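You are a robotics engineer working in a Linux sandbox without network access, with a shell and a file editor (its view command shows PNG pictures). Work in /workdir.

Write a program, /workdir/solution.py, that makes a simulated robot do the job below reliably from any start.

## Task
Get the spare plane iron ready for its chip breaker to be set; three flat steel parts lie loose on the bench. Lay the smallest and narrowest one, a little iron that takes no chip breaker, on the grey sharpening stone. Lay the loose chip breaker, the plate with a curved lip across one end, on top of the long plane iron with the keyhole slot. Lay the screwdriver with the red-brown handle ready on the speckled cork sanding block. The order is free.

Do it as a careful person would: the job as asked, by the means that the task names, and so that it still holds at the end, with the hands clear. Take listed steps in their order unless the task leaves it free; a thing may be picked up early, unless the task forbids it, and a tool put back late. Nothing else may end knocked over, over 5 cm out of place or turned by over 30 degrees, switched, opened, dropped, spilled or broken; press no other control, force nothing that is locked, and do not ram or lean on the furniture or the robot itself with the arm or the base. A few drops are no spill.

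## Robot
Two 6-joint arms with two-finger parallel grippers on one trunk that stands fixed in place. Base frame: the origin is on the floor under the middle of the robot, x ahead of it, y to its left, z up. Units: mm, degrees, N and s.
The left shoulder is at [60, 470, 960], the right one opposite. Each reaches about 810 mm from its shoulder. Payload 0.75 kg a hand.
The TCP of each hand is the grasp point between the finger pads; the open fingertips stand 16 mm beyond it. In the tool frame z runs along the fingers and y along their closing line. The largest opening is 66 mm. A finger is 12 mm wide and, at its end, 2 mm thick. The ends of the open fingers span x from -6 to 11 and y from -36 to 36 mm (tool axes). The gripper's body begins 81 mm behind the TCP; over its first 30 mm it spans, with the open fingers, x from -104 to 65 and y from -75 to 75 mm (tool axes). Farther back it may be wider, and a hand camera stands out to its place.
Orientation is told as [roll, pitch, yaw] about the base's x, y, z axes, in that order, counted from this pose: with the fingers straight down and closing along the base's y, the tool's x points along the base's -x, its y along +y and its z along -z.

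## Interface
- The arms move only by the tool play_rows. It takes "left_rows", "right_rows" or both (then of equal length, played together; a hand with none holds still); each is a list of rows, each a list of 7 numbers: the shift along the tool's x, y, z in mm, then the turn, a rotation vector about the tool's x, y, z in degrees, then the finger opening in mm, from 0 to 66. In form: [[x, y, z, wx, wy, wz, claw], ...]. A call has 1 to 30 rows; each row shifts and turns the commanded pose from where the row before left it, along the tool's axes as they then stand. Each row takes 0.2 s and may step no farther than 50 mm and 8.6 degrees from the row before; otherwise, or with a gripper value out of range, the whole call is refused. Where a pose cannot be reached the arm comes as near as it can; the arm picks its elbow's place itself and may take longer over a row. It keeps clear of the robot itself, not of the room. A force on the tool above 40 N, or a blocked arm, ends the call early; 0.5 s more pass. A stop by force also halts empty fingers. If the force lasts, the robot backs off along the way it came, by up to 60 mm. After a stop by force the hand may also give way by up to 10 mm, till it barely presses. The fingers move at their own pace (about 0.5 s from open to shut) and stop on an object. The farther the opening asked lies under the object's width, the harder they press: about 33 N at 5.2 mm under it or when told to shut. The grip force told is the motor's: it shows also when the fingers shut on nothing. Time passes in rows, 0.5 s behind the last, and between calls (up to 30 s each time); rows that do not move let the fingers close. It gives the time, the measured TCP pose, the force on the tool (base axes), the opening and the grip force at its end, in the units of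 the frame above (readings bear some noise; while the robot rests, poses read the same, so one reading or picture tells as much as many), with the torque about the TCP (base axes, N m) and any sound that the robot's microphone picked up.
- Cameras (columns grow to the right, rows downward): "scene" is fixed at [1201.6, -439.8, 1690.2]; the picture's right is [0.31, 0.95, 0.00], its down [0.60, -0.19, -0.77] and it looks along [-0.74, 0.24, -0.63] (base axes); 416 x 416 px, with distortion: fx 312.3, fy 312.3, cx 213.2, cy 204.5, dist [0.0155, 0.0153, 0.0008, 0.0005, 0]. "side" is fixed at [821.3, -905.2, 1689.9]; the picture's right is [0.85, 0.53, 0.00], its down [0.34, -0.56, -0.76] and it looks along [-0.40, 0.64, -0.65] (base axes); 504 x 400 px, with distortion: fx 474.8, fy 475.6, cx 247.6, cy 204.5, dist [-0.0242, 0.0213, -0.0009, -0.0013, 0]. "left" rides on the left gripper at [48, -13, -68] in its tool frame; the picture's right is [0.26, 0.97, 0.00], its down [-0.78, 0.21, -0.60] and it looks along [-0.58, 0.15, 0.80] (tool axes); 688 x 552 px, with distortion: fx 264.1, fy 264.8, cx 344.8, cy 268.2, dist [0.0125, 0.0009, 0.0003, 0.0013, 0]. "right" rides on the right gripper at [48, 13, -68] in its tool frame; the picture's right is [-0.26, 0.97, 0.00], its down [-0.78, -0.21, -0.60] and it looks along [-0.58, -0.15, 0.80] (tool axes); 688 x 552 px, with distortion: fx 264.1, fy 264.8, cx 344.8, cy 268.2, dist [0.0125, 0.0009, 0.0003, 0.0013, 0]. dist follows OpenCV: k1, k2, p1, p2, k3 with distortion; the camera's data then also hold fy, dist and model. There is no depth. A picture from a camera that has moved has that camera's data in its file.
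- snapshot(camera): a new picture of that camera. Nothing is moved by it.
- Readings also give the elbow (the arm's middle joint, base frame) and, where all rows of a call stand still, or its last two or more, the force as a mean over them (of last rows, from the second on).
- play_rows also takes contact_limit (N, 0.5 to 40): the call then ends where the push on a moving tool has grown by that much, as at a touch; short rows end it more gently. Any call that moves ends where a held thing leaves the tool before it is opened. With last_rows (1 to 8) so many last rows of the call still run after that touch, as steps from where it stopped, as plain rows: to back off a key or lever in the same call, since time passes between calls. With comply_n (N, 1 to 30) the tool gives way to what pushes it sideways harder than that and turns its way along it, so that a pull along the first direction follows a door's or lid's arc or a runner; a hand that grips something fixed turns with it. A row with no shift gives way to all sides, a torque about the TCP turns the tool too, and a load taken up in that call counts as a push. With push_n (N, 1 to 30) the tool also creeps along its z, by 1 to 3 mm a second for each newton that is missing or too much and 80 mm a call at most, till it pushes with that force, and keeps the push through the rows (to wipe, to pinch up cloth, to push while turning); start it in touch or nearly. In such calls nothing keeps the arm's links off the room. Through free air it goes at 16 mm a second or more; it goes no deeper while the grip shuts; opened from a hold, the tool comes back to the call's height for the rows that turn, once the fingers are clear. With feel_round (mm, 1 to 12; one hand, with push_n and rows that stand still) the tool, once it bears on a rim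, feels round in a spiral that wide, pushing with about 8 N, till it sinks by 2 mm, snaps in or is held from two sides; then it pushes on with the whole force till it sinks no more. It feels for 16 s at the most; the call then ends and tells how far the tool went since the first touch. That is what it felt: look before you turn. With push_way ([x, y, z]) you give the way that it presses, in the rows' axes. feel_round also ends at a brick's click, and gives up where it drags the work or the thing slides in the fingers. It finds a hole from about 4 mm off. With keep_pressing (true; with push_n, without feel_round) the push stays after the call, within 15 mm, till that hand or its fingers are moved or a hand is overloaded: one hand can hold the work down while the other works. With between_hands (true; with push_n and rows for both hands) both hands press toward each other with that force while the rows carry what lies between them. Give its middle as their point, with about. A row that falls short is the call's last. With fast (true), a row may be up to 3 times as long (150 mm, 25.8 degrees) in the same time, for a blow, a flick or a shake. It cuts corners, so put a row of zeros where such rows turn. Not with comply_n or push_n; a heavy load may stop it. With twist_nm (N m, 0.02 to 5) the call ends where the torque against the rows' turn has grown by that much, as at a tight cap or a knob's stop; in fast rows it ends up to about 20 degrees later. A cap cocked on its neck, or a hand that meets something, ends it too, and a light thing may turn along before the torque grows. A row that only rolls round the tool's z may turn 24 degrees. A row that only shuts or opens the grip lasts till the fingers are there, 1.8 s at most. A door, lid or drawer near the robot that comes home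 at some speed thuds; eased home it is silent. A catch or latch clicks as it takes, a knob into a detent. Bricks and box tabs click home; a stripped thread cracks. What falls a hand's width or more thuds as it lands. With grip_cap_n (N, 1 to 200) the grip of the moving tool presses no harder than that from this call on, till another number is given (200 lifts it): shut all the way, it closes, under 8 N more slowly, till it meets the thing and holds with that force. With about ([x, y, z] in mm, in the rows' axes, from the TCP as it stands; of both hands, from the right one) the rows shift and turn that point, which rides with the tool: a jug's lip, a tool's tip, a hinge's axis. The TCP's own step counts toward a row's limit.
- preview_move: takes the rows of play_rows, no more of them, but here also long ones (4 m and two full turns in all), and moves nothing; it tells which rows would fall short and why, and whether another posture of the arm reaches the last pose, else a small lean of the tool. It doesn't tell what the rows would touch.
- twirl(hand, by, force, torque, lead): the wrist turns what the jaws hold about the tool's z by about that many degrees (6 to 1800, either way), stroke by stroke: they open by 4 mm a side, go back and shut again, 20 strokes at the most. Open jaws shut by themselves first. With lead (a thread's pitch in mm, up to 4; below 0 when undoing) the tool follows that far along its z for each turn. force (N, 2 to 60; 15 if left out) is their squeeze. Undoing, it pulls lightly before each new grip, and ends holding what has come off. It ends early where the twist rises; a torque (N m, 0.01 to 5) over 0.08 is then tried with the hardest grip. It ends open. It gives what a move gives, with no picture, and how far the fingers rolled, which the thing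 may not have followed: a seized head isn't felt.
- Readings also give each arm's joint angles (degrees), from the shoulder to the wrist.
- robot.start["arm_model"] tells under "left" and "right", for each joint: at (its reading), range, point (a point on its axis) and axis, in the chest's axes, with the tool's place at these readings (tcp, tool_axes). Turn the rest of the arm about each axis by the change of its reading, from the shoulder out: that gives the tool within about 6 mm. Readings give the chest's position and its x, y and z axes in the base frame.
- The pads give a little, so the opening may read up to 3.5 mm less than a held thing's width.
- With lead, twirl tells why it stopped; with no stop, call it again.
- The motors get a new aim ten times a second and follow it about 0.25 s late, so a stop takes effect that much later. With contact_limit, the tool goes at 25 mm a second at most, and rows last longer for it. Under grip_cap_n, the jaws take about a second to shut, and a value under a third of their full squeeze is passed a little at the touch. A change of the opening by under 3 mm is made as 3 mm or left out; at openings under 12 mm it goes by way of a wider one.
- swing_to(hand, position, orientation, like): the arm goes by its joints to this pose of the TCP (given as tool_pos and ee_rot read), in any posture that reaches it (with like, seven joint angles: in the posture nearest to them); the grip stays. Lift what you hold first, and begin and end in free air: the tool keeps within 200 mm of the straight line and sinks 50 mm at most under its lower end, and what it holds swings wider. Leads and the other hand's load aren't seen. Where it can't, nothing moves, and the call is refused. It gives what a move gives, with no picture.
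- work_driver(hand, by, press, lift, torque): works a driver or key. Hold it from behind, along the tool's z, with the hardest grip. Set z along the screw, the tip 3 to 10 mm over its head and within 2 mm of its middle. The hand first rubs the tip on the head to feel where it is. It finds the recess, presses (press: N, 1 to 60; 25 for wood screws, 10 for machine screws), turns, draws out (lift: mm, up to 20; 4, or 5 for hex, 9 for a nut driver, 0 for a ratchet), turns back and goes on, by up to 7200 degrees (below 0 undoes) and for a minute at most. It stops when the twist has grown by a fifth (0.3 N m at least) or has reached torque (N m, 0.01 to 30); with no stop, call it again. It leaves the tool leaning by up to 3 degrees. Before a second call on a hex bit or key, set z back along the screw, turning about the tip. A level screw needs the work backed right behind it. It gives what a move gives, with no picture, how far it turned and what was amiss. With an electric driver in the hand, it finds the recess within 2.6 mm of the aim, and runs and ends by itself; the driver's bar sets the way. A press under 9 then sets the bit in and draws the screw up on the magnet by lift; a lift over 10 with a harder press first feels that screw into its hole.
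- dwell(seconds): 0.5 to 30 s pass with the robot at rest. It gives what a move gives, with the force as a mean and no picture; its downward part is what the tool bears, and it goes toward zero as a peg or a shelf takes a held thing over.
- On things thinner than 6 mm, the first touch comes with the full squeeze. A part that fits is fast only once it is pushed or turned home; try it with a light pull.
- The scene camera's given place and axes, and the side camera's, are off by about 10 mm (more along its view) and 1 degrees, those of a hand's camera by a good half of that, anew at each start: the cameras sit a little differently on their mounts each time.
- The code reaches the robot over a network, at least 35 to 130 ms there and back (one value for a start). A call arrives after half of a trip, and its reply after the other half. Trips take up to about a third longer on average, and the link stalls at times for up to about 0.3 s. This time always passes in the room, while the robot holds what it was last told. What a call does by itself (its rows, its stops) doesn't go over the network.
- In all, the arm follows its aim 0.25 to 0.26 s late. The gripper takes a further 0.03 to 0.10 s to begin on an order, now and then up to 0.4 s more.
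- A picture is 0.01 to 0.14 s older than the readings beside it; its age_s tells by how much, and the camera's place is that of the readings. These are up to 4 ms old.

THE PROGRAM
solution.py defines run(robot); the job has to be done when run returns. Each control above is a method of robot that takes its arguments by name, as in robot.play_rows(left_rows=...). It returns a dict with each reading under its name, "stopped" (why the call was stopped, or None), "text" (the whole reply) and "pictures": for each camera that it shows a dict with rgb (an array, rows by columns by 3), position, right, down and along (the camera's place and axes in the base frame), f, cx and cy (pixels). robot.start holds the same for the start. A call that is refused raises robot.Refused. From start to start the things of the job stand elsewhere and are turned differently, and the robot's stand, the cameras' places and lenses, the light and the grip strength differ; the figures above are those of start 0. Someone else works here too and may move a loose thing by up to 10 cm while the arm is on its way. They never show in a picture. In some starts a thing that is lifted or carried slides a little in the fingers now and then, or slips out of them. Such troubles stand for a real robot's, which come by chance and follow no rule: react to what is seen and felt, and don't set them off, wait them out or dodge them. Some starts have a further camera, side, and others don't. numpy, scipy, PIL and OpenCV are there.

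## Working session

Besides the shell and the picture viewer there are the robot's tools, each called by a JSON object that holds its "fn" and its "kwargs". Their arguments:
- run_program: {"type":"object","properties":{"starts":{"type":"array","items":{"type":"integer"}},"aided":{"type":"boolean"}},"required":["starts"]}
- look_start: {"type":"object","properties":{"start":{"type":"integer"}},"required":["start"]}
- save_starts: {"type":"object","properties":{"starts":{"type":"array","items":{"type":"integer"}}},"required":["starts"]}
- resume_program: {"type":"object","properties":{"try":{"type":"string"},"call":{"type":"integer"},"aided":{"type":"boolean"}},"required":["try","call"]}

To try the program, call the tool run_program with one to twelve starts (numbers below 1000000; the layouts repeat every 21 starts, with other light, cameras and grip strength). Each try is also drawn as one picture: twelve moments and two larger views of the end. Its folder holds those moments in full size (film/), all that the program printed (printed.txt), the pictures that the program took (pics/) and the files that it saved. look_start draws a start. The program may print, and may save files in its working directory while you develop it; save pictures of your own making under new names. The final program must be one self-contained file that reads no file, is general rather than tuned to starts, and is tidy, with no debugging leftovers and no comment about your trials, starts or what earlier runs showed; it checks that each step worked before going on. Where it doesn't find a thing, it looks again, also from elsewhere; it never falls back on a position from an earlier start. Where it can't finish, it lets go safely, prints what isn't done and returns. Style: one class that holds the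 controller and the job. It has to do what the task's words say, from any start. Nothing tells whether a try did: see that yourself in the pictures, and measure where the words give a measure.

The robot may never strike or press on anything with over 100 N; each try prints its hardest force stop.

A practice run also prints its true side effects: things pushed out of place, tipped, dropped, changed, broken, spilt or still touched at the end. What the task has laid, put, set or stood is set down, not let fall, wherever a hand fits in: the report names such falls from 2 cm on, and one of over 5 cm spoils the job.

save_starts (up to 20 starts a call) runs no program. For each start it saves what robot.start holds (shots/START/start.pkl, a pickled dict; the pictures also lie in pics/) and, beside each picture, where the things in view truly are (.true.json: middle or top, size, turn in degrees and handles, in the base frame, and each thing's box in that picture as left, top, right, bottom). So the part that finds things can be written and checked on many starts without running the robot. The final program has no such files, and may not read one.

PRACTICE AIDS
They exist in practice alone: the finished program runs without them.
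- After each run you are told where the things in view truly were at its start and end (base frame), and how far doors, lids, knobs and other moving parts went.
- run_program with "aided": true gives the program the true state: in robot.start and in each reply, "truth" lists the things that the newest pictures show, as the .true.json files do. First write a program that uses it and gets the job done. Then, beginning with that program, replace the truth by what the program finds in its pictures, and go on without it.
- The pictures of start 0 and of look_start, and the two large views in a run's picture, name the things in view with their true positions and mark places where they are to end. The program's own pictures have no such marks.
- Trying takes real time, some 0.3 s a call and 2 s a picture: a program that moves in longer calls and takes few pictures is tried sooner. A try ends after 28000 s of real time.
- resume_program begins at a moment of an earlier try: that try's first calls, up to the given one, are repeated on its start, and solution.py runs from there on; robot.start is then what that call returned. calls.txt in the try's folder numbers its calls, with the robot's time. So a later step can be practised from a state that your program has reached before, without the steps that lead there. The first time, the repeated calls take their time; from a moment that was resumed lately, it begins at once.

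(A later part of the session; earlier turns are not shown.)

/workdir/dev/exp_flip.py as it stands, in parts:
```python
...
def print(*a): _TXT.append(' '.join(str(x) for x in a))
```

```bash
cd /workdir; ls; md5sum final_v1.py solution.py; for d in runs/030_start*; do echo $d; grep RES $d/dbg.txt | head -50; done
```

```text
dev
final_v1.py
pics
runs
shots
solution.py
src
src_backup_024
start0
tmp
d97118d697b23c3b66a8c9dbe970cae2  final_v1.py
bea20cb997c8157778468c48f0687bc6  solution.py
runs/030_start1231
 RES 22 0 25.5 19.2 935.0 2 0 [577.0, -178.0, 881.0] setbacks 0
 RES 11 0 25.5 8.0 921.0 1 0 [611.0, -163.0, 881.0] setbacks 0
 RES 20 45 59.3 39.5 934.0 1 4 [528.0, -168.0, 883.0] setbacks 0
 RES 11 45 59.3 16.4 920.0 3 17 [546.0, -196.0, 897.0] setbacks 0
 RES 22 0 25.5 10.7 931.0 1 0 [572.0, -187.0, 881.0] setbacks 0
 RES 11 0 25.5 1.3 919.0 1 180 [549.0, -189.0, 881.0] setbacks 0
 RES 20 45 59.3 2.0 930.0 178 161 [555.0, -200.0, 896.0] setbacks 0
 RES 11 45 59.3 41.4 918.0 178 180 [540.0, -183.0, 881.0] setbacks 0
 RES 22 0 25.5 23.1 930.0 177 180 [531.0, -196.0, 881.0] setbacks 0
 RES 11 0 25.5 14.7 919.0 180 180 [558.0, -191.0, 882.0] setbacks 0
 RES 20 45 59.3 40.4 929.0 178 180 [519.0, -178.0, 881.0] setbacks 0
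 RES 11 45 59.3 13.5 920.0 177 162 [538.0, -197.0, 896.0] setbacks 0
 RES 22 0 25.5 24.4 931.0 178 180 [577.0, -181.0, 882.0] setbacks 0
 RES 11 0 25.5 25.2 919.0 178 180 [551.0, -196.0, 882.0] setbacks 0
 RES 20 45 59.3 33.7 927.0 178 177 [523.0, -176.0, 883.0] setbacks 0
 RES 11 45 59.3 16.1 918.0 176 180 [539.0, -187.0, 881.0] setbacks 0
 RES 22 0 25.5 17.8 929.0 177 180 [537.0, -200.0, 881.0] setbacks 0
 RES 11 0 25.5 25.4 920.0 178 180 [562.0, -196.0, 882.0] setbacks 0
 RES 20 45 59.3 32.2 927.0 180 180 [539.0, -187.0, 881.0] setbacks 0
 RES 11 45 59.3 23.6 917.0 177 180 [552.0, -188.0, 881.0] setbacks 0
 RES 22 0 25.5 4.1 928.0 177 2 [548.0, -177.0, 883.0] setbacks 0
 RES 11 0 25.5 16.3 922.0 2 0 [559.0, -185.0, 881.0] setbacks 0
 RES 20 45 59.3 13.7 929.0 2 0 [514.0, -188.0, 881.0] setbacks 0
 RES 11 45 59.3 50.0 919.0 0 2 [532.0, -175.0, 883.0] setbacks 0
 RES 22 0 25.5 1.0 936.0 2 0 [544.0, -198.0, 881.0] setbacks 0
 RES 11 0 25.5 11.1 920.0 0 0 [565.0, -185.0, 881.0] setbacks 0
 RES 20 45 59.3 11.4 928.0 1 0 [550.0, -189.0, 881.0] setbacks 0
 RES 11 45 59.3 59.1 920.0 1 3 [538.0, -169.0, 883.0] setbacks 0
 RES 22 0 25.5 18.3 930.0 0 0 [603.0, -163.0, 881.0] setbacks 0
 RES 11 0 25.5 17.5 921.0 1 0 [568.0, -182.0, 881.0] setbacks 0
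 RES 20 45 59.3 37.0 930.0 2 0 [553.0, -185.0, 881.0] setbacks 0
runs/030_start1237
 RES 22 0 25.5 8.3 935.0 2 0 [546.0, -196.0, 881.0] setbacks 0
 RES 11 0 25.5 4.2 921.0 1 180 [562.0, -187.0, 882.0] setbacks 0
 RES 20 45 59.3 40.8 928.0 178 180 [546.0, -173.0, 881.0] setbacks 0
 RES 11 45 59.3 55.9 922.0 176 177 [535.0, -168.0, 883.0] setbacks 0
 RES 22 0 25.5 6.4 929.0 177 0 [557.0, -199.0, 881.0] setbacks 0
 RES 11 0 25.5 15.2 917.0 0 0 [566.0, -193.0, 881.0] setbacks 0
 RES 20 45 59.3 33.9 928.0 1 0 [533.0, -183.0, 881.0] setbacks 0
 RES 11 45 59.3 19.4 920.0 1 0 [549.0, -181.0, 881.0] setbacks 0
 RES 22 0 25.5 18.1 930.0 1 0 [595.0, -176.0, 881.0] setbacks 0
 RES 11 0 25.5 16.4 920.0 1 0 [555.0, -199.0, 881.0] setbacks 0
 RES 20 45 59.3 48.3 927.0 1 0 [556.0, -173.0, 881.0] setbacks 0
 RES 11 45 59.3 45.6 922.0 1 4 [523.0, -173.0, 883.0] setbacks 0
 RES 22 0 25.5 16.6 931.0 2 0 [607.0, -184.0, 881.0] setbacks 0
 RES 11 0 25.5 22.6 928.0 1 0 [619.0, -184.0, 881.0] setbacks 0
 RES 20 45 59.3 42.6 929.0 1 3 [535.0, -177.0, 883.0] setbacks 0
 RES 11 45 59.3 4.7 920.0 2 20 [538.0, -204.0, 897.0] setbacks 0
 RES 22 0 25.5 1.6 929.0 1 178 [551.0, -183.0, 883.0] setbacks 0
 RES 11 0 25.5 4.0 921.0 178 0 [560.0, -197.0, 881.0] setbacks 0
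 RES 20 45 59.3 24.6 929.0 1 4 [527.0, -188.0, 883.0] setbacks 0
 RES 11 45 59.3 52.4 920.0 1 3 [560.0, -176.0, 883.0] setbacks 0
 RES 22 0 25.5 20.7 931.0 1 0 [631.0, -187.0, 881.0] setbacks 0
 RES 11 0 25.5 20.5 921.0 1 32 [532.0, -209.0, 891.0] setbacks 0
 RES 20 45 59.3 53.6 926.0 1 4 [536.0, -173.0, 884.0] setbacks 0
 RES 11 45 59.3 18.0 921.0 3 18 [560.0, -200.0, 897.0] setbacks 0
 RES 22 0 25.5 12.9 930.0 0 36 [546.0, -212.0, 891.0] setbacks 0
 RES 11 0 25.5 22.0 918.0 0 0 [628.0, -194.0, 881.0] setbacks 0
 RES 20 45 59.3 15.5 927.0 0 3 [542.0, -190.0, 883.0] setbacks 0
 RES 11 45 59.3 15.3 920.0 2 16 [525.0, -197.0, 897.0] setbacks 0
 RES 22 0 25.5 18.6 930.0 1 29 [547.0, -209.0, 891.0] setbacks 0
 RES 11 0 25.5 11.2 913.0 6 48 [538.0, -218.0, 894.0] setbacks 0
 RES 20 45 59.3 26.8 928.0 1 0 [521.0, -183.0, 884.0] setbacks 0
runs/030_start1240
 RES 22 0 25.5 3.2 928.0 0 180 [544.0, -131.0, 881.0] setbacks 0
 RES 11 0 25.5 8.7 920.0 179 180 [604.0, -140.0, 882.0] setbacks 0
 RES 20 45 59.3 48.6 929.0 179 164 [564.0, -139.0, 890.0] setbacks 0
 RES 11 45 59.3 4.3 923.0 179 159 [539.0, -155.0, 897.0] setbacks 0
 RES 22 0 25.5 13.4 926.0 172 178 [535.0, -149.0, 883.0] setbacks 0
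 RES 11 0 25.5 10.2 919.0 179 180 [624.0, -138.0, 882.0] setbacks 0
 RES 20 45 59.3 30.8 928.0 180 180 [551.0, -139.0, 881.0] setbacks 0
 RES 11 45 59.3 15.0 915.0 175 159 [533.0, -154.0, 897.0] setbacks 0
 RES 22 0 25.5 13.9 930.0 179 177 [526.0, -134.0, 883.0] setbacks 0
 RES 11 0 25.5 21.6 919.0 179 180 [612.0, -135.0, 882.0] setbacks 0
 RES 20 45 59.3 26.0 930.0 179 176 [518.0, -140.0, 883.0] setbacks 0
 RES 11 45 59.3 20.0 920.0 180 157 [530.0, -155.0, 896.0] setbacks 0
 RES 22 0 25.5 20.7 933.0 179 180 [614.0, -140.0, 882.0] setbacks 0
 RES 11 0 25.5 25.3 919.0 179 178 [537.0, -149.0, 883.0] setbacks 0
 RES 20 45 59.3 22.5 925.0 176 178 [535.0, -149.0, 883.0] setbacks 0
 RES 11 45 59.3 39.4 919.0 180 177 [543.0, -132.0, 883.0] setbacks 0
 RES 22 0 25.5 3.8 930.0 179 3 [550.0, -145.0, 883.0] setbacks 0
 RES 11 0 25.5 13.5 921.0 1 30 [558.0, -159.0, 891.0] setbacks 0
 RES 20 45 59.3 38.7 933.0 1 7 [543.0, -138.0, 884.0] setbacks 0
 RES 11 45 59.3 0.8 919.0 0 26 [522.0, -156.0, 895.0] setbacks 0
 RES 22 0 25.5 9.0 932.0 0 44 [541.0, -167.0, 893.0] setbacks 0
 RES 11 0 25.5 12.2 916.0 1 0 [522.0, -33.0, 881.0] setbacks 0
 RES 20 45 59.3 46.3 931.0 1 0 [532.0, -130.0, 884.0] setbacks 0
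 RES 11 45 59.3 12.5 920.0 0 18 [544.0, -153.0, 898.0] setbacks 0
 RES 22 0 25.5 4.0 929.0 3 177 [550.0, -141.0, 884.0] setbacks 0
 RES 11 0 25.5 5.0 920.0 180 0 [473.0, -83.0, 881.0] setbacks 0
 RES 20 45 59.3 27.0 928.0 0 20 [529.0, -143.0, 894.0] setbacks 0
 RES 11 45 59.3 48.0 917.0 1 0 [542.0, -120.0, 884.0] setbacks 0
 RES 22 0 25.5 16.9 932.0 0 3 [555.0, -156.0, 883.0] setbacks 0
runs/030_start217
 RES 22 0 25.5 25.1 931.0 1 0 [641.0, -185.0, 881.0] setbacks 0
 RES 11 0 25.5 24.9 919.0 0 0 [568.0, -182.0, 881.0] setbacks 0
 RES 20 45 59.3 42.6 928.0 1 0 [551.0, -180.0, 881.0] setbacks 0
 RES 11 45 59.3 56.5 921.0 1 3 [524.0, -171.0, 883.0] setbacks 0
 RES 22 0 25.5 3.5 933.0 1 180 [541.0, -176.0, 881.0] setbacks 0
 RES 11 0 25.5 1.5 919.0 179 2 [545.0, -191.0, 883.0] setbacks 0
 RES 20 45 59.3 48.1 927.0 1 0 [543.0, -178.0, 881.0] setbacks 0
 RES 11 45 59.3 17.6 919.0 1 21 [548.0, -202.0, 896.0] setbacks 0
 RES 22 0 25.5 16.2 931.0 1 0 [579.0, -182.0, 881.0] setbacks 0
 RES 11 0 25.5 21.6 918.0 1 0 [572.0, -187.0, 881.0] setbacks 0
 RES 20 45 59.3 3.9 928.0 1 21 [527.0, -203.0, 896.0] setbacks 0
 RES 11 45 59.3 57.8 918.0 1 0 [553.0, -174.0, 881.0] setbacks 0
 RES 22 0 25.5 3.2 930.0 1 178 [524.0, -182.0, 883.0] setbacks 0
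 RES 11 0 25.5 24.4 920.0 179 180 [584.0, -174.0, 882.0] setbacks 0
 RES 20 45 59.3 20.0 928.0 180 180 [519.0, -192.0, 881.0] setbacks 0
 RES 11 45 59.3 10.3 919.0 179 159 [538.0, -204.0, 897.0] setbacks 0
 RES 22 0 25.5 3.6 930.0 180 2 [520.0, -183.0, 883.0] setbacks 0
 RES 11 0 25.5 20.9 922.0 1 0 [577.0, -179.0, 881.0] setbacks 0
 RES 20 45 59.3 20.4 928.0 1 22 [556.0, -203.0, 896.0] setbacks 0
 RES 11 45 59.3 41.8 918.0 1 0 [534.0, -178.0, 881.0] setbacks 0
 RES 22 0 25.5 24.1 930.0 1 0 [582.0, -177.0, 881.0] setbacks 0
 RES 11 0 25.5 24.7 920.0 1 0 [573.0, -183.0, 881.0] setbacks 0
 RES 20 45 59.3 26.3 927.0 1 0 [521.0, -193.0, 881.0] setbacks 0
 RES 11 45 59.3 10.4 914.0 1 0 [568.0, -5.0, 881.0] setbacks 0
 RES 22 0 25.5 17.4 932.0 1 0 [567.0, -188.0, 881.0] setbacks 0
 RES 11 0 25.5 8.5 922.0 1 0 [580.0, -182.0, 881.0] setbacks 0
 RES 20 45 59.3 52.4 928.0 1 3 [526.0, -168.0, 883.0] setbacks 0
 RES 11 45 59.3 3.7 920.0 3 18 [526.0, -200.0, 897.0] setbacks 0
 RES 22 0 25.5 10.2 932.0 1 0 [525.0, -205.0, 881.0] setbacks 1
 RES 11 0 25.5 12.0 919.0 1 0 [573.0, -184.0, 881.0] setbacks 0
 RES 20 45 59.3 24.2 928.0 1 0 [544.0, -187.0, 881.0] setbacks 0
runs/030_start222
 RES 22 0 25.5 19.8 932.0 1 0 [663.0, -168.0, 881.0] setbacks 0
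 RES 11 0 25.5 3.9 918.0 0 180 [628.0, -177.0, 882.0] setbacks 0
 RES 20 45 59.3 13.6 927.0 179 155 [623.0, -186.0, 895.0] setbacks 0
 RES 11 45 59.3 19.6 917.0 179 180 [617.0, -171.0, 882.0] setbacks 0
 RES 22 0 25.5 16.5 929.0 179 180 [614.0, -175.0, 882.0] setbacks 0
 RES 11 0 25.5 16.5 918.0 179 180 [656.0, -163.0, 882.0] setbacks 0
 RES 20 45 59.3 23.2 931.0 180 180 [602.0, -175.0, 882.0] setbacks 0
 RES 11 45 59.3 5.4 923.0 180 159 [638.0, -184.0, 896.0] setbacks 0
 RES 22 0 25.5 7.4 931.0 180 0 [632.0, -168.0, 881.0] setbacks 0
 RES 11 0 25.5 18.5 920.0 0 0 [630.0, -169.0, 881.0] setbacks 0
 RES 20 45 59.3 27.7 927.0 1 0 [622.0, -166.0, 881.0] setbacks 0
 RES 11 45 59.3 41.8 917.0 1 0 [648.0, -159.0, 881.0] setbacks 0
 RES 22 0 25.5 1.3 931.0 0 180 [615.0, -167.0, 882.0] setbacks 0
 RES 11 0 25.5 14.3 921.0 179 180 [628.0, -166.0, 882.0] setbacks 0
 RES 20 45 59.3 35.9 929.0 180 180 [623.0, -171.0, 882.0] setbacks 0
 RES 11 45 59.3 25.0 920.0 179 180 [613.0, -177.0, 881.0] setbacks 0
 RES 22 0 25.5 10.4 928.0 180 0 [636.0, -177.0, 881.0] setbacks 0
 RES 11 0 25.5 17.2 919.0 0 0 [633.0, -168.0, 881.0] setbacks 0
 RES 20 45 59.3 58.6 927.0 0 0 [616.0, -146.0, 881.0] setbacks 0
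 RES 11 45 59.3 3.4 920.0 0 21 [612.0, -182.0, 896.0] setbacks 0
 RES 22 0 25.5 15.9 930.0 0 0 [627.0, -172.0, 881.0] setbacks 0
 RES 11 0 25.5 20.0 918.0 0 0 [635.0, -165.0, 881.0] setbacks 0
 RES 20 45 59.3 11.9 933.0 1 20 [601.0, -182.0, 896.0] setbacks 0
 RES 11 45 59.3 26.0 917.0 1 23 [626.0, -183.0, 895.0] setbacks 0
 RES 22 0 25.5 14.7 931.0 1 0 [639.0, -170.0, 881.0] setbacks 0
 RES 11 0 25.5 25.1 923.0 0 0 [638.0, -166.0, 881.0] setbacks 0
 RES 20 45 59.3 17.1 927.0 1 21 [643.0, -183.0, 896.0] setbacks 0
 RES 11 45 59.3 53.6 912.0 1 12 [641.0, -163.0, 890.0] setbacks 0
 RES 22 0 25.5 2.9 927.0 1 0 [627.0, -170.0, 881.0] setbacks 0
 RES 11 0 25.5 3.3 919.0 0 0 [632.0, -166.0, 881.0] setbacks 0
 RES 20 45 59.3 2.4 927.0 1 21 [642.0, -184.0, 896.0] setbacks 0
```

```bash
cd /workdir; cat > tmp/an030.py <<'E'
import glob,re,collections
R=collections.defaultdict(list)
for f in sorted(glob.glob('runs/030_start*/dbg.txt')):
    for l in open(f):
        if ' RES ' in l:
            p=l.split('RES')[1].replace('[',' ').replace(']',' ').replace(',',' ').split()
            h,dy,ext,d,z,tb,ta=map(float,p[:7])
            flip=(tb>90)!=(ta>90)
            lean=min(ta,180-ta)>10
            R[(h,dy)].append((d,flip,lean))
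for k,v in R.items():
    print(k,len(v),'flips',sum(x[1] for x in v),'leans',sum(x[2] for x in v), 'flip d',sorted(x[0] for x in v if x[1]))
E
python3 tmp/an030.py; cat dev/exp_flip.py; cat src/m_job.py
```

```text
(22.0, 0.0) 40 flips 12 leans 3 flip d [1.3, 1.6, 3.2, 3.2, 3.5, 3.6, 3.8, 4.0, 4.1, 6.4, 7.4, 10.4]
(11.0, 0.0) 39 flips 6 leans 3 flip d [1.3, 1.5, 3.9, 4.0, 4.2, 5.0]
(20.0, 45.0) 39 flips 0 leans 9 flip d []
(11.0, 45.0) 35 flips 0 leans 17 flip d []

CONDS=[(22,0),(11,0),(20,45),(11,45)]
def _tilt(J):
    for t in J.robot.last.get('truth') or []:
        if t['name']=='block plane iron': return t
def _cycle(J,h,dy):
    s=J; s.survey([SMALL,STONE]); s.drag_clear(SMALL); grip,spot=s.approach(SMALL); before=_tilt(s)
    if s.pending and before: print(' RES',*s.pending,before.get('tilt'),before['centre'],'setbacks',s.setbacks); s.pending=None
    s.grasp(SMALL,grip)
    if spot is not None:
        s.set_down(shift(z=s.poses[SMALL][2,3]-BENCH_Z)@spot); s.lies_anew(SMALL); s.inspect(SMALL,grip); return False
    P=s.aim(); T=s.poses[STONE]; yaw=180*round(heading(np.linalg.inv(T)@P)/180); side=np.sign(T[1,1]); g=np.linalg.inv(s.held[1])
    ext=55*np.sin(np.radians(dy))+17.5*np.cos(np.radians(dy))+8; d=s.rng.uniform(0,ext); x=s.rng.uniform(-15,25)*np.sign(T[0,0])
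    c=[T@shift(x,side*(38+d),26+h)@turn('z',yaw+k*dy)@g for k in(1,-1)]; c.sort(key=lambda t:float(strain(s.hand,t))); goal=c[0]
    s.move(*s.way_to(goal),goal); s.settle(goal,1.5); s.robot.snapshot(camera=s.hand); t=_tilt(s); w=s.opening(); s.P('DROP',SMALL,s.st())
    s.pending=(h,dy,round(ext,1),round(d,1),t and t['centre'][2],t and t.get('tilt'))
    for w in (w+7,0): s.claw[s.hand]=float(w); s.reading=s.robot.play_rows(**{s.hand+'_rows':[[0]*6+[float(w)]]})
    s.recover(); return True
def run(robot):
    J=Dbg(_Robot(robot)); J.tag=''; J.drops={}; J.pending=None; J.rng=np.random.default_rng(int(abs(robot.start['left_tool_pos'][0]*1000+robot.start['right_tool_pos'][1]*77))+SEED)
    try:
        for hand in HANDS: J.swing(hand,PARK[hand])
        J.attempt(J.survey,SEARCH_ORDER); k=0; fails=0
        while k<NDROPS and fails<8:
            r=J.attempt(_cycle,J,*CONDS[k%len(CONDS)])
            if r is None: J.setbacks+=1; fails+=1; J.attempt(J.recover)
            elif r: k+=1; fails=0
        _print('drops',k)
    finally:
        for v in _LOG[:-60]: v['view'].pop('rgb',None)
        pickle.dump(dict(views=_LOG,moves=_MOV),open('log.pkl','wb')); open('dbg.txt','w').write('\n'.join(_TXT)+'\n')
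def print(*a): _TXT.append(' '.join(str(x) for x in a))


# ---------------------------------------------------------------- the controller and the job

# Where the left hand looks from (the right one opposite): x, y, height over the bench, turn inward and tilt.
SURVEY_PLACES = ((380, 200, 265, 18, 5), (280, 290, 260, 5, 0), (450, 220, 250, 0, 25), (400, 60, 230, 35, 10),
                 (430, 340, 250, -10, 10))


class Job:
    """Steers by the hand cameras: every grip and release is made relative to the thing as that hand sees it.
    A step that fails raises RuntimeError; the hand then lets go safely and the part is tried afresh."""

    def __init__(self, robot):
        self.robot = robot
        self.reading = robot.start
        self.command = {}  # the pose that each arm was last told; a stop voids them
        self.claw = dict.fromkeys(HANDS, FULL_OPENING)
        self.offsets = np.zeros(12)  # from the joints' readings to their true angles
        self.doubt = OFFSET_DOUBT.copy()  # the offsets' covariance
        self.given_mount = {hand: np.linalg.inv(self.read_tool(hand)) @ camera_pose(robot.start["pictures"][hand])
                            for hand in HANDS}
        self.mount = {hand: (self.given_mount[hand], 0.0) for hand in HANDS}  # and how well it is calibrated
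        self.hand = None  # the hand that is out over the bench
        self.view = None  # its last picture
        self.sightings = {}  # how each thing was last seen, unless a hand has moved it since
        self.poses = {}  # where the things are, as far as known
        self.missing = set(SEARCH_ORDER)  # the things that have to be searched for
        self.fallen = set()  # the parts that left the fingers and were not seen since
        self.dropped = set()  # the parts that fell from a height and were not set down since
        self.first_sightings = {}
        self.moved = set()  # the parts that a hand has moved
        self.setbacks = 0  # the failed tries on a part as it lies now
        self.failed_grips = []  # and the grips that they had
        self.laid = {}  # how each part was seen on its target
        self.held = None  # the name of the part in the fingers and its pose in the tool frame

    # ------------------------------------------------------------ moving

    def read_tool(self, hand):
        pose = shift(*self.reading[hand + "_tool_pos"])
        pose[:3, :3] = Rotation.from_euler("xyz", self.reading[hand + "_ee_rot"], degrees=True).as_matrix()
        return pose @ FINGERS_DOWN

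    def joints(self):
        """The working arm's joint angles as read."""
        return inverse(self.hand, self.read_tool(self.hand))

    def tool(self):
        """Where the tool truly is, as far as known."""
        return forward(self.hand, self.joints() + self.offsets[JOINTS[self.hand]])

    def joints_for(self, tools):
        """The joint readings at which the tool truly has these poses."""
        return inverse(self.hand, within_reach(self.hand, tools)) - self.offsets[JOINTS[self.hand]]

    def opening(self):
        return self.reading[self.hand + "_gripper_width"]

    def swing(self, hand, pose):
        """Go to a pose as read, by the joints. This also makes the commanded pose known."""
        pose = within_reach(hand, pose)
        angles = Rotation.from_matrix((pose @ FINGERS_DOWN)[:3, :3]).as_euler("xyz", degrees=True)
        try:
            self.reading = self.robot.swing_to(hand=hand, position=pose[:3, 3].tolist(), orientation=angles.tolist(),
                                               like=list(self.reading[hand + "_joint angles"]))
        except self.robot.Refused:
            pose = self.read_tool(hand)
        self.command[hand] = pose

    def play(self, joint_commands, retries=2):
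        """Command these joint angles one after the other, and come to rest. Friction alone can trip the force stop
        of a stretched arm, so the way is taken up again after one."""
        hand, rows = self.hand, []
        for q in joint_commands:
            pose = forward(hand, q)
            step = step_between(self.command[hand], pose)
            for remaining in range(int(max(np.linalg.norm(step[:3]) / 45, np.linalg.norm(step[3:]) / 8)) + 1, 0, -1):
                step = step_between(self.command[hand], pose) / remaining
                rows.append([*step.tolist(), self.claw[hand]])
                self.command[hand] = self.command[hand] @ step_pose(step)
        rows.append([0.0] * 6 + [self.claw[hand]])
        for first in range(0, len(rows), 30):
            self.reading = self.robot.play_rows(**{hand + "_rows": rows[first:first + 30]})
            trouble = self.reading["stopped"] or "out of reach" in self.reading["text"] and "a pose was out of reach"
            if trouble:
                self.command.clear()
                self.swing(hand, shift(z=20) @ self.read_tool(hand))
                if "force" not in trouble or not retries:
                    raise RuntimeError(trouble.partition(";")[0])
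                reached = np.abs(np.reshape(joint_commands, (-1, 6)) - self.joints()).max(1)
                return self.play(joint_commands[reached.argmin() if len(reached) else 0:], retries - 1)

    def set_fingers(self, opening):
        self.claw[self.hand] = float(np.clip(opening, 0, FULL_OPENING))
        self.play([])

    def move(self, *waypoints, pace=30.0):
        """Go through the waypoints in straight lines, with the commands leading the joints against friction."""
        path = [self.tool()]
        for goal in waypoints:
            path += line(path[-1], goal, pace)
        joints = self.joints_for(np.array(path))
        lead, anchor, commands = inverse(self.hand, self.command[self.hand]) - joints[0], joints[0], []
        for q in joints[1:]:
            moved = np.abs(q - anchor) > 0.1
            lead = np.where(moved, np.where(q < anchor, *friction_leads(q)), lead)
            anchor = np.where(moved, q, anchor)
            commands.append(q + lead)
        self.play(commands)

    def settle(self, goal, tolerance=1.0):
        """Work off what friction has left of the fingertips' way to the goal, sparing the sticky shoulder."""
        hand, weights = self.hand, np.array([0.6, 1, 1, 1.2, 1.0, 1.0])
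        goal = forward(hand, self.joints_for(goal)) @ shift(*TIP)

        def miss(q):
            return weights * step_between(goal, forward(hand, q) @ shift(*TIP))

        for _ in range(4):
            q = self.joints()
            error, slopes = -miss(q), slopes_of(miss, q)
            if np.linalg.norm(error[:3]) < tolerance and np.linalg.norm(error[3:]) < 2.5 * tolerance:
                return
            change = np.linalg.solve(slopes.T @ slopes + np.diag([0.3, 8, 0.5, 0.3, 0.3, 0.1]), slopes.T @ error)
            lead = inverse(hand, self.command[hand]) - q
            back, ahead = friction_leads(q)
            pushed = change + np.where(change > 0, np.maximum(lead, ahead), np.minimum(lead, back))
            self.play([q + np.where(np.abs(change) * np.linalg.norm(slopes, axis=0) > 0.3, pushed, lead)])

    def travel(self, goal):
        """With an empty hand: up, over and down to the goal."""
        start, goal = self.tool(), within_reach(self.hand, goal, EASY_REACH)
        heights = [max(BENCH_Z + 70, apply(pose, TIP)[2]) for pose in (start, goal)]
        self.claw[self.hand] = FULL_OPENING
        self.move(*path_over(self.hand, start, goal, heights, 38), goal, pace=38)

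    def use(self, hand):
        """Bring the other hand out of this one's way."""
        if self.hand not in (None, hand):
            self.travel(PARK[self.hand])
        if hand and hand not in self.command:
            self.swing(hand, PARK[hand])
        self.hand = hand

    # ------------------------------------------------------------ looking

    def look(self):
        """A picture from the hand's camera, with the fingers masked."""
        hand = self.hand
        picture = self.robot.snapshot(camera=hand)["pictures"][hand]
        if self.held is None and self.mount[hand][1] < 0.88:
            self.mount[hand] = max(self.mount[hand], calibrate_mount(picture, self.given_mount[hand], self.opening()),
                                   key=lambda fit: fit[1])
        tool = self.tool()
        self.view = dict(make_view(picture, tool @ self.mount[hand][0]), tool=tool)
        for hull in finger_hulls(self.opening()):
            hide(self.view, apply(tool, hull), 3)
        return self.view

    def learn(self, mismatch, noise):
        """Correct the joints' offsets by a mismatch that depends on them. A gross one counts for little."""
        error, slopes = mismatch(self.offsets), slopes_of(mismatch, self.offsets)
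        spread, noise = slopes @ self.doubt @ slopes.T, np.diag(noise ** 2)
        noise *= 1 + (error @ np.linalg.solve(spread + noise, error) / 4) ** 2
        gain = self.doubt @ slopes.T @ np.linalg.inv(spread + noise)
        self.offsets -= gain @ error
        self.doubt -= gain @ slopes @ self.doubt

    def note(self, name, pose):
        """Keep a pose fitted in the last picture. The joints' offsets are learnt from things that lie flat on the
        bench and from things that were seen before."""
        old, new = self.sightings.get(name), (self.hand, self.joints(), np.linalg.inv(self.view["tool"]) @ pose)
        distance = np.linalg.norm(new[2][:3, 3])
        if name not in {DRIVER} | self.fallen and lies_on_bench(self.poses.get(name, shift(z=BENCH_Z))):
            self.learn(lambda offsets: lean_and_height(sighted(new, offsets)),
                       [1, 1, 2] + distance / np.r_[200, 200, 50])
        if old:
            distance = np.hypot(distance, np.linalg.norm(old[2][:3, 3]))
            self.learn(lambda offsets: step_between(sighted(old, offsets), sighted(new, offsets))[[0, 1, 5]],
                       [1.5, 1.5, 0.6] + distance / np.r_[60, 60, 350])
        self.sightings[name] = new
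        self.first_sightings.setdefault(name, new)
        self.missing.discard(name)
        self.fallen.discard(name)

    def tilt_doubt(self):
        """How far things may seem to lean in the next picture."""
        slopes = slopes_of(lambda q: np.degrees(forward(self.hand, q)[:3, 2]), self.joints())
        return np.sqrt(np.trace(slopes @ self.doubt[JOINTS[self.hand], JOINTS[self.hand]] @ slopes.T)) + 1.0

    def identify(self, spans):
        """Fit these things in the last picture, each within its span of where it was, a missing one anywhere."""
        view, found, tilt = self.view, {}, self.tilt_doubt()
        known = sorted((name for name in SEARCH_ORDER if name in self.poses), key=lambda name: name == LONG)
        for name in known + [name for name in SEARCH_ORDER if name not in known]:
            if name not in spans:
                continue
            poses, pose = {**self.poses, **found}, None
            if name in self.fallen:
                pose = locate_fallen(view, name, poses, tilt)
            elif name in self.poses:
                pose = locate(view, name, poses, spans[name], tilt)
            if pose is None and name in self.missing:
                pose, quality = detect(view, name, poses, (510, 0.28 * SHOULDER[self.hand][1]), (290, 430), tilt)
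                pose = pose if quality > GOOD_FIT else None
            if pose is not None:
                found[name] = pose
                mask(view, name, pose, name in JOBS or name not in self.poses)
        self.update(found)
        return set(found)

    def update(self, found):
        """Take in the poses found in the last picture. The joints' offsets drift, so some doubt comes back."""
        self.doubt += 0.02 * (OFFSET_DOUBT - self.doubt)
        for name, pose in found.items():
            self.note(name, pose)
        self.poses.update({name: levelled(sighted(seen, self.offsets)) for name, seen in self.sightings.items()})

    def observe(self, wanted, span=0.0):
        """Look for a thing where it is expected, or within span of there, and follow the things around it.
        Gives the names of those found."""
        view, spans = self.look(), {}
        if self.held:
            self.refit_held()
        for name in set(self.poses) - self.missing - {self.held and self.held[0]}:
            in_sight = share_in_sight(view, name, self.poses[name])
            if in_sight > 0.25 and np.linalg.norm(self.poses[name][:2, 3] - view["tool"][:2, 3]) < 200:
                spans[name] = 120 * (in_sight > 0.6)
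        return self.identify({**spans, wanted: span})

    def refit_held(self):
        """Follow the held part as it slides in the fingers, and mask it in the picture."""
        (part, in_tool), tool = self.held, self.view["tool"]
< truncated lines 271-332 >
... = []
        for looks in range(1, 5):
            cost, hand, option, spot = plan(part, self.poses, self.front(), self.failed_grips + ready)
            if not np.isfinite(cost):
                break
            grip = grip_pose(part, *option)
            self.failed_grips.append((hand, option, 6.0))
            if ready and (hand, option[0]) == (ready[0][0], ready[0][1][0]):
                return grip, spot
            self.use(hand)
            self.inspect(part, grip)
            self.failed_grips.pop()
            ready = [(hand, option, -2.0 * looks ** 3)]
        self.missing |= {part, JOBS[part]}
        raise RuntimeError("no hand finds a way to move it")

    def drag_clear(self, part):
        """Where a part is hard to grip as it lies, hook it with the shut fingertips and draw it to a better place."""
        as_it_lies = least_pick_cost(part, self.poses[part], self.obstacles(part)) + 8 * len(self.failed_grips)
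        if as_it_lies < 25 or self.rests_on_target(part):
            return
        failed_drags = self.setbacks - len(self.failed_grips)
        plans = [plan for plan in plan_drags(part, self.poses, self.front())[4 * max(failed_drags, 0):]
                 if plan[0] + 10 + 10 * failed_drags < as_it_lies]
        if not plans:
            return
        _, hand, start, end = plans[0]
        hook, way = np.linalg.inv(self.poses[part]) @ start, end @ np.linalg.inv(start)
        self.use(hand)
        self.inspect(part, shift(x=GRIP_X[part] - apply(hook, TIP)[0]) @ hook)
        self.claw[hand] = 0.0
        self.move(*(shift(z=height) @ self.poses[part] @ hook for height in (60, 27)), pace=10)
        if part == DRIVER:  # there is room beside it, whereas a slot has to be met exactly
            self.settle(shift(z=27) @ self.poses[part] @ hook)
        else:
            self.align(part, shift(z=27) @ hook, 2.0)
        start = self.poses[part] @ hook
        self.move(start, pace=4)
        self.move(start, way @ start, pace=5)
        self.move(shift(z=45) @ way @ start, pace=10)
        self.lose(part, way @ self.poses[part])
        self.survey([part])

    def finger_room(self, part, tool, *left_out):
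        """How far each finger may stand off the part."""
        low, high = low_and_high(part, self.poses[part], self.obstacles(part, *left_out))
        gaps = free_gaps(tool, GRIP_WIDTH[part] / 2, np.vstack([low, high]) if part == SMALL else high)
        return np.clip(gaps / 2, LEAST_ROOM[part], min(10, (FULL_OPENING - GRIP_WIDTH[part]) / 2))

    def align(self, part, grip, tolerance):
        """Bring the hand to this pose in the part's frame, as the pictures show it."""
        for _ in range(4):
            self.settle(self.poses[part] @ grip, tolerance / 2)
            before = self.poses[part]
            if part not in self.observe(part) or np.linalg.norm(before[:3, 3] - self.poses[part][:3, 3]) > 20:
                raise RuntimeError("it has moved")
            error = step_between(self.poses[part] @ grip @ shift(*TIP), self.tool() @ shift(*TIP))
            if abs(error[1]) < tolerance and np.linalg.norm(error[:3]) < 5 and np.linalg.norm(error[3:]) < 3.5:
                return
            self.move(self.poses[part] @ grip, pace=10)

    def descend(self, part, grip, depth, room):
        """Lower the fingers to this grip, telling them to go deeper until they are there or stand on the bench."""
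        height = np.inf
        for _ in range(4):
            self.move(self.poses[part] @ shift(z=-depth) @ grip, pace=4)
            if part not in self.observe(part):
                raise RuntimeError("it has moved")
            error = apply(np.linalg.inv(self.poses[part]) @ self.tool(), TIP) - apply(grip, TIP)
            if abs(error[1]) > room + 2 or abs(error[0]) > 20:
                raise RuntimeError("the fingers are not beside it")
            if error[2] < (DOWN_Z[part] if error[2] < height - 0.7 else DOWN_Z[part] + 1.5):
                return
            height, depth = error[2], depth + 3
        raise RuntimeError("the fingers don't get down beside it")

    def grasp(self, part, grip):
        """Lower the open fingers beside the part, close them on it and see how it sits."""
        self.move(shift(z=55) @ self.poses[part] @ grip, pace=15)
        for height, loosest in ((40, 6.0), (HOVER_Z[part], 2.5)):
            room = self.finger_room(part, self.poses[part] @ grip)
            self.claw[self.hand] = GRIP_WIDTH[part] + room.sum()
            hover = shift(z=height) @ grip @ shift(y=(room[1] - room[0]) / 2)
            self.move(self.poses[part] @ hover, pace=8)
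            self.align(part, hover, np.clip(room.min() * loosest / 5, loosest / 3.5, loosest))
        grip = shift(z=-HOVER_Z[part]) @ hover
        beside = free_gaps(self.poses[part] @ grip, GRIP_WIDTH[part] / 2, self.obstacles(part))
        if part == BREAKER and (beside < room + 3).any():
            self.descend(part, shift(z=3.5) @ grip, 0.0, room.max())
        else:
            self.descend(part, grip, PRESS_Z[part], room.max())
        in_tool = np.linalg.inv(self.tool()) @ self.poses[part]
        self.set_fingers(0)
        self.held = part, shift(y=-in_tool[1, 3]) @ in_tool
        del self.sightings[part]
        self.check_grip()
        if part == SMALL and part not in self.moved:  # it may lie with an edge under the long iron
            raised = shift(z=2) @ self.tool()
            out = way_out(part, self.poses[part], self.front(), self.obstacles(part))
            if out[:2, 3].any():
                self.move(raised, out @ raised, pace=5)
        self.look()
        self.refit_held()

    def check_grip(self):
        if not LEAST_GRIP[self.held[0]] < self.opening() < GRIP_WIDTH[self.held[0]] + 4:
            raise RuntimeError("it isn't in the fingers")

    # ------------------------------------------------------------ laying it down

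    def carrying_height(self, goal):
        """The fingertips' height at which the held part just clears what lies on its way to this tool pose."""
        (part, in_tool), tool = self.held, self.tool()
        way = np.linspace(*((pose @ in_tool)[:2, 3] for pose in (tool, goal)), 12)
        obstacles = self.obstacles(part)
        near = np.linalg.norm(obstacles[:, None, :2] - way, axis=-1).min(1) < 100
        lowest = BENCH_Z + PLACE_HEIGHT[CORK if part == DRIVER else STONE]
        ground = max(lowest, self.poses[part][2, 3], *obstacles[near, 2])
        return ground + 20 + apply(goal, TIP)[2] - (goal @ in_tool)[2, 3]

    def way_to(self, goal, above=0.0):
        """Tool poses that lift the held part gently and bring it to over this tool pose, and this much higher.
        On the way it stays over the bench, and so low that it can't fall far."""
        start, height = self.tool(), self.carrying_height(goal)
        rise = max(height - apply(start, TIP)[2], 0)
        inward = max(self.front() + EDGE_MARGIN - (start @ self.held[1])[0, 3], 0)
        heights = [apply(start, TIP)[2] + rise, height + above]
        return [*line(start, shift(z=min(rise, 10)) @ start, 5), shift(z=rise) @ start,
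                *path_over(self.hand, shift(x=inward) @ start, goal, heights, 30)]

    def goal_on_target(self):
        """The best tool pose for laying the held part on its target, in the target's frame."""
        part, grip = self.held[0], np.linalg.inv(self.held[1])
        cost, index = plan_goal(self.hand, part, grip[None], self.poses[JOBS[part]], self.obstacles(part, JOBS[part]))
        if not np.isfinite(cost[0]):
            raise RuntimeError(f"the {JOBS[part]} is out of this hand's reach")
        return GOALS[part][0][index[0]] @ grip

    def viewpoints(self, target, goal):
        """Places around the goal, best first, from where the held part and the fingers hide least of the target:
        each a tool pose and a height above the way there."""
        x, y, above = combinations(range(-100, 101, 20), range(-100, 101, 20), (5, 25)).T
        tools = shift(x, y) @ goal
        raised = within_reach(self.hand, shift(z=self.carrying_height(goal) + above - apply(goal, TIP)[2]) @ tools)
        edges = apply(self.view["tool"] @ np.linalg.inv(raised) @ self.poses[target], EDGES[target][0])
        in_sight = sample(cv2.erode(self.view["free"], np.ones((25, 25), np.uint8)), project(self.view, edges), 0)
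        all_edges, ends = in_sight.mean(1), in_sight[:, np.abs(EDGES[target][1][:, 0]) < 0.9].mean(1)
        (part, in_tool), obstacles = self.held, self.obstacles(self.held[0])
        detour = np.hypot(x, y) + np.linalg.norm(tools[:, :2, 3] - self.tool()[:2, 3], axis=1)
        over_rim = distances(part, raised @ in_tool, obstacles[obstacles[:, 2] > BENCH_Z + 15]).min(1, initial=99) < 8
        merit = (np.minimum(all_edges, 0.75) - excess(0.4 - all_edges, 0.3) + 0.5 * np.minimum(ends, 0.6)
                 - detour / 400 - above / 400 - 0.1 * over_rim - 0.06 * strain(self.hand, raised)
                 - excess(self.front() + 35 - (raised @ in_tool)[:, 0, 3], 15))
        chosen = []
        for index in np.argsort(-merit)[:120]:
            if all(np.hypot(x[index] - x[i], y[index] - y[i]) > 50 for i in chosen):
                chosen.append(index)
        return [(tools[index], above[index]) for index in chosen[:3]]

    def aim(self):
        """Find the held part's target afresh. Gives the pose that the part is to have on it."""
        target = JOBS[self.held[0]]
        for viewpoint in self.viewpoints(target, self.poses[target] @ self.goal_on_target()):
            self.move(*self.way_to(*viewpoint))
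            self.check_grip()
            if target in self.observe(target, 130):
                return self.poses[target] @ self.goal_on_target() @ self.held[1]
        self.missing.add(target)
        raise RuntimeError(f"the {target} isn't where it was")

    def set_down(self, pose):
        """Carry the held part to this pose, let go and draw the hand back."""
        goal = pose @ np.linalg.inv(self.held[1])
        way = self.way_to(goal)
        self.move(*way, *line(way[-1], shift(z=7) @ goal, 8))
        self.settle(shift(z=7) @ goal, PLACE_TOLERANCE[self.held[0]])
        self.move(shift(z=-3) @ goal, pace=3.5)
        self.check_grip()
        self.let_go()

    def let_go(self):
        """Open the fingers as far as there is room, and lift them clear."""
        (part, in_tool), tool = self.held, self.tool()
        self.poses[part], self.held = levelled(tool @ in_tool), None
        self.dropped.discard(part)
        self.set_fingers(GRIP_WIDTH[part] + 2 * min(self.finger_room(part, tool, JOBS[part]).min() + 2, 7))
        self.move(shift(z=35) @ self.tool(), pace=8)

    def lose(self, part, pose):
        """A part was left to itself at about this pose, and has to be searched for."""
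        self.poses[part] = resting(part, pose, self.poses)
        if pose[2, 3] > BENCH_Z + PLACE_HEIGHT[JOBS[part]] + 15:
            self.dropped.add(part)
        self.sightings.pop(part, None)
        self.fallen.add(part)
        self.missing.add(part)
        self.lies_anew(part)

    def lies_anew(self, part):
        """Forget the setbacks with a part that now lies elsewhere."""
        self.moved.add(part)
        self.setbacks, self.failed_grips = 0, []

    def rests_on_target(self, part):
        """Whether a part lies level on its target's top, as both were last seen."""
        target = JOBS[part]
        relative = np.linalg.inv(self.poses[target]) @ self.poses[part]
        room = HALF_SIZE[target] - (0, 15 if part == BREAKER else 0)
        return bool((np.abs(apply(relative, FOOTING[part])[:, :2]) < room).all()
                    and abs(relative[2, 3] - PLACE_HEIGHT[target]) < 10 and inclination(relative) < 12)

    # ------------------------------------------------------------ the job

    def transfer(self, part):
        """Move a part to its target, or to a spot from where it can be brought there. Tells whether it is in place."""
        self.survey([part, JOBS[part]])
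        self.drag_clear(part)
        grip, spot = self.approach(part)
        if part in self.dropped or not self.rests_on_target(part):
            self.grasp(part, grip)
            self.set_down(self.aim() if spot is None else shift(z=self.poses[part][2, 3] - BENCH_Z) @ spot)
            self.lies_anew(part)
            self.inspect(part, grip)
        self.laid[part] = self.sightings[part]
        self.survey([JOBS[part]])
        return self.rests_on_target(part)

    def recover(self):
        """After a failed step: put a held part back where it was taken, and lift the open hand clear."""
        if self.held and self.opening() > LEAST_GRIP[self.held[0]]:
            self.set_down(self.poses[self.held[0]])
        elif self.held:
            (part, in_tool), self.held = self.held, None
            self.lose(part, self.tool() @ in_tool)
        tool = self.tool()
        self.move(shift(z=max(BENCH_Z + 60 - apply(tool, TIP)[2], 0)) @ tool, pace=10)

    def still_in_place(self, part):
        """Look at a laid part again, from where it was seen to be in place."""
        hand, q, _ = self.laid[part]
        self.use(hand)
        self.look_from(forward(hand, q + self.offsets[JOINTS[hand]]), part)
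        change = step_between(sighted(self.laid[part], self.offsets), self.poses[part])
        self.survey([JOBS[part]])
        return np.linalg.norm(change[:3]) < 8 and abs(change[5]) < 5 or self.rests_on_target(part)

    def attempt(self, step, *arguments):
        """Take a step. Gives what it gives, or None where it failed."""
        try:
            return step(*arguments)
        except (RuntimeError, ValueError, self.robot.Refused) as trouble:
            print(f"{step.__name__} failed: {trouble}")
            return None

    def work_on(self, part):
        """Try a part until it is in place. Tells whether it is."""
        self.setbacks, self.failed_grips = 0, []
        for _ in range(ATTEMPTS):
            in_place = None if self.held else self.attempt(self.transfer, part)
            if in_place is None:
                self.setbacks += 1
                self.attempt(self.recover)
            if in_place or self.setbacks == PATIENCE:
                return bool(in_place)
        return False

    def run(self):
        """Lay the three parts, make sure that they still lie so, and park the hands."""
        for hand in HANDS:
            self.swing(hand, PARK[hand])
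        self.attempt(self.survey, SEARCH_ORDER)
        placed = [part for part in JOBS if self.work_on(part)]
        undone = []
        for part in JOBS:
            in_place = part in placed and (part == placed[-1] or self.attempt(self.still_in_place, part))
            if not (in_place or self.work_on(part)):
                undone.append(part)
        if self.held:
            self.attempt(self.let_go)
        self.attempt(self.use, None)
        print("not done: " + ", ".join(undone) if undone else "done")


def run(robot):
    Job(robot).run()
```

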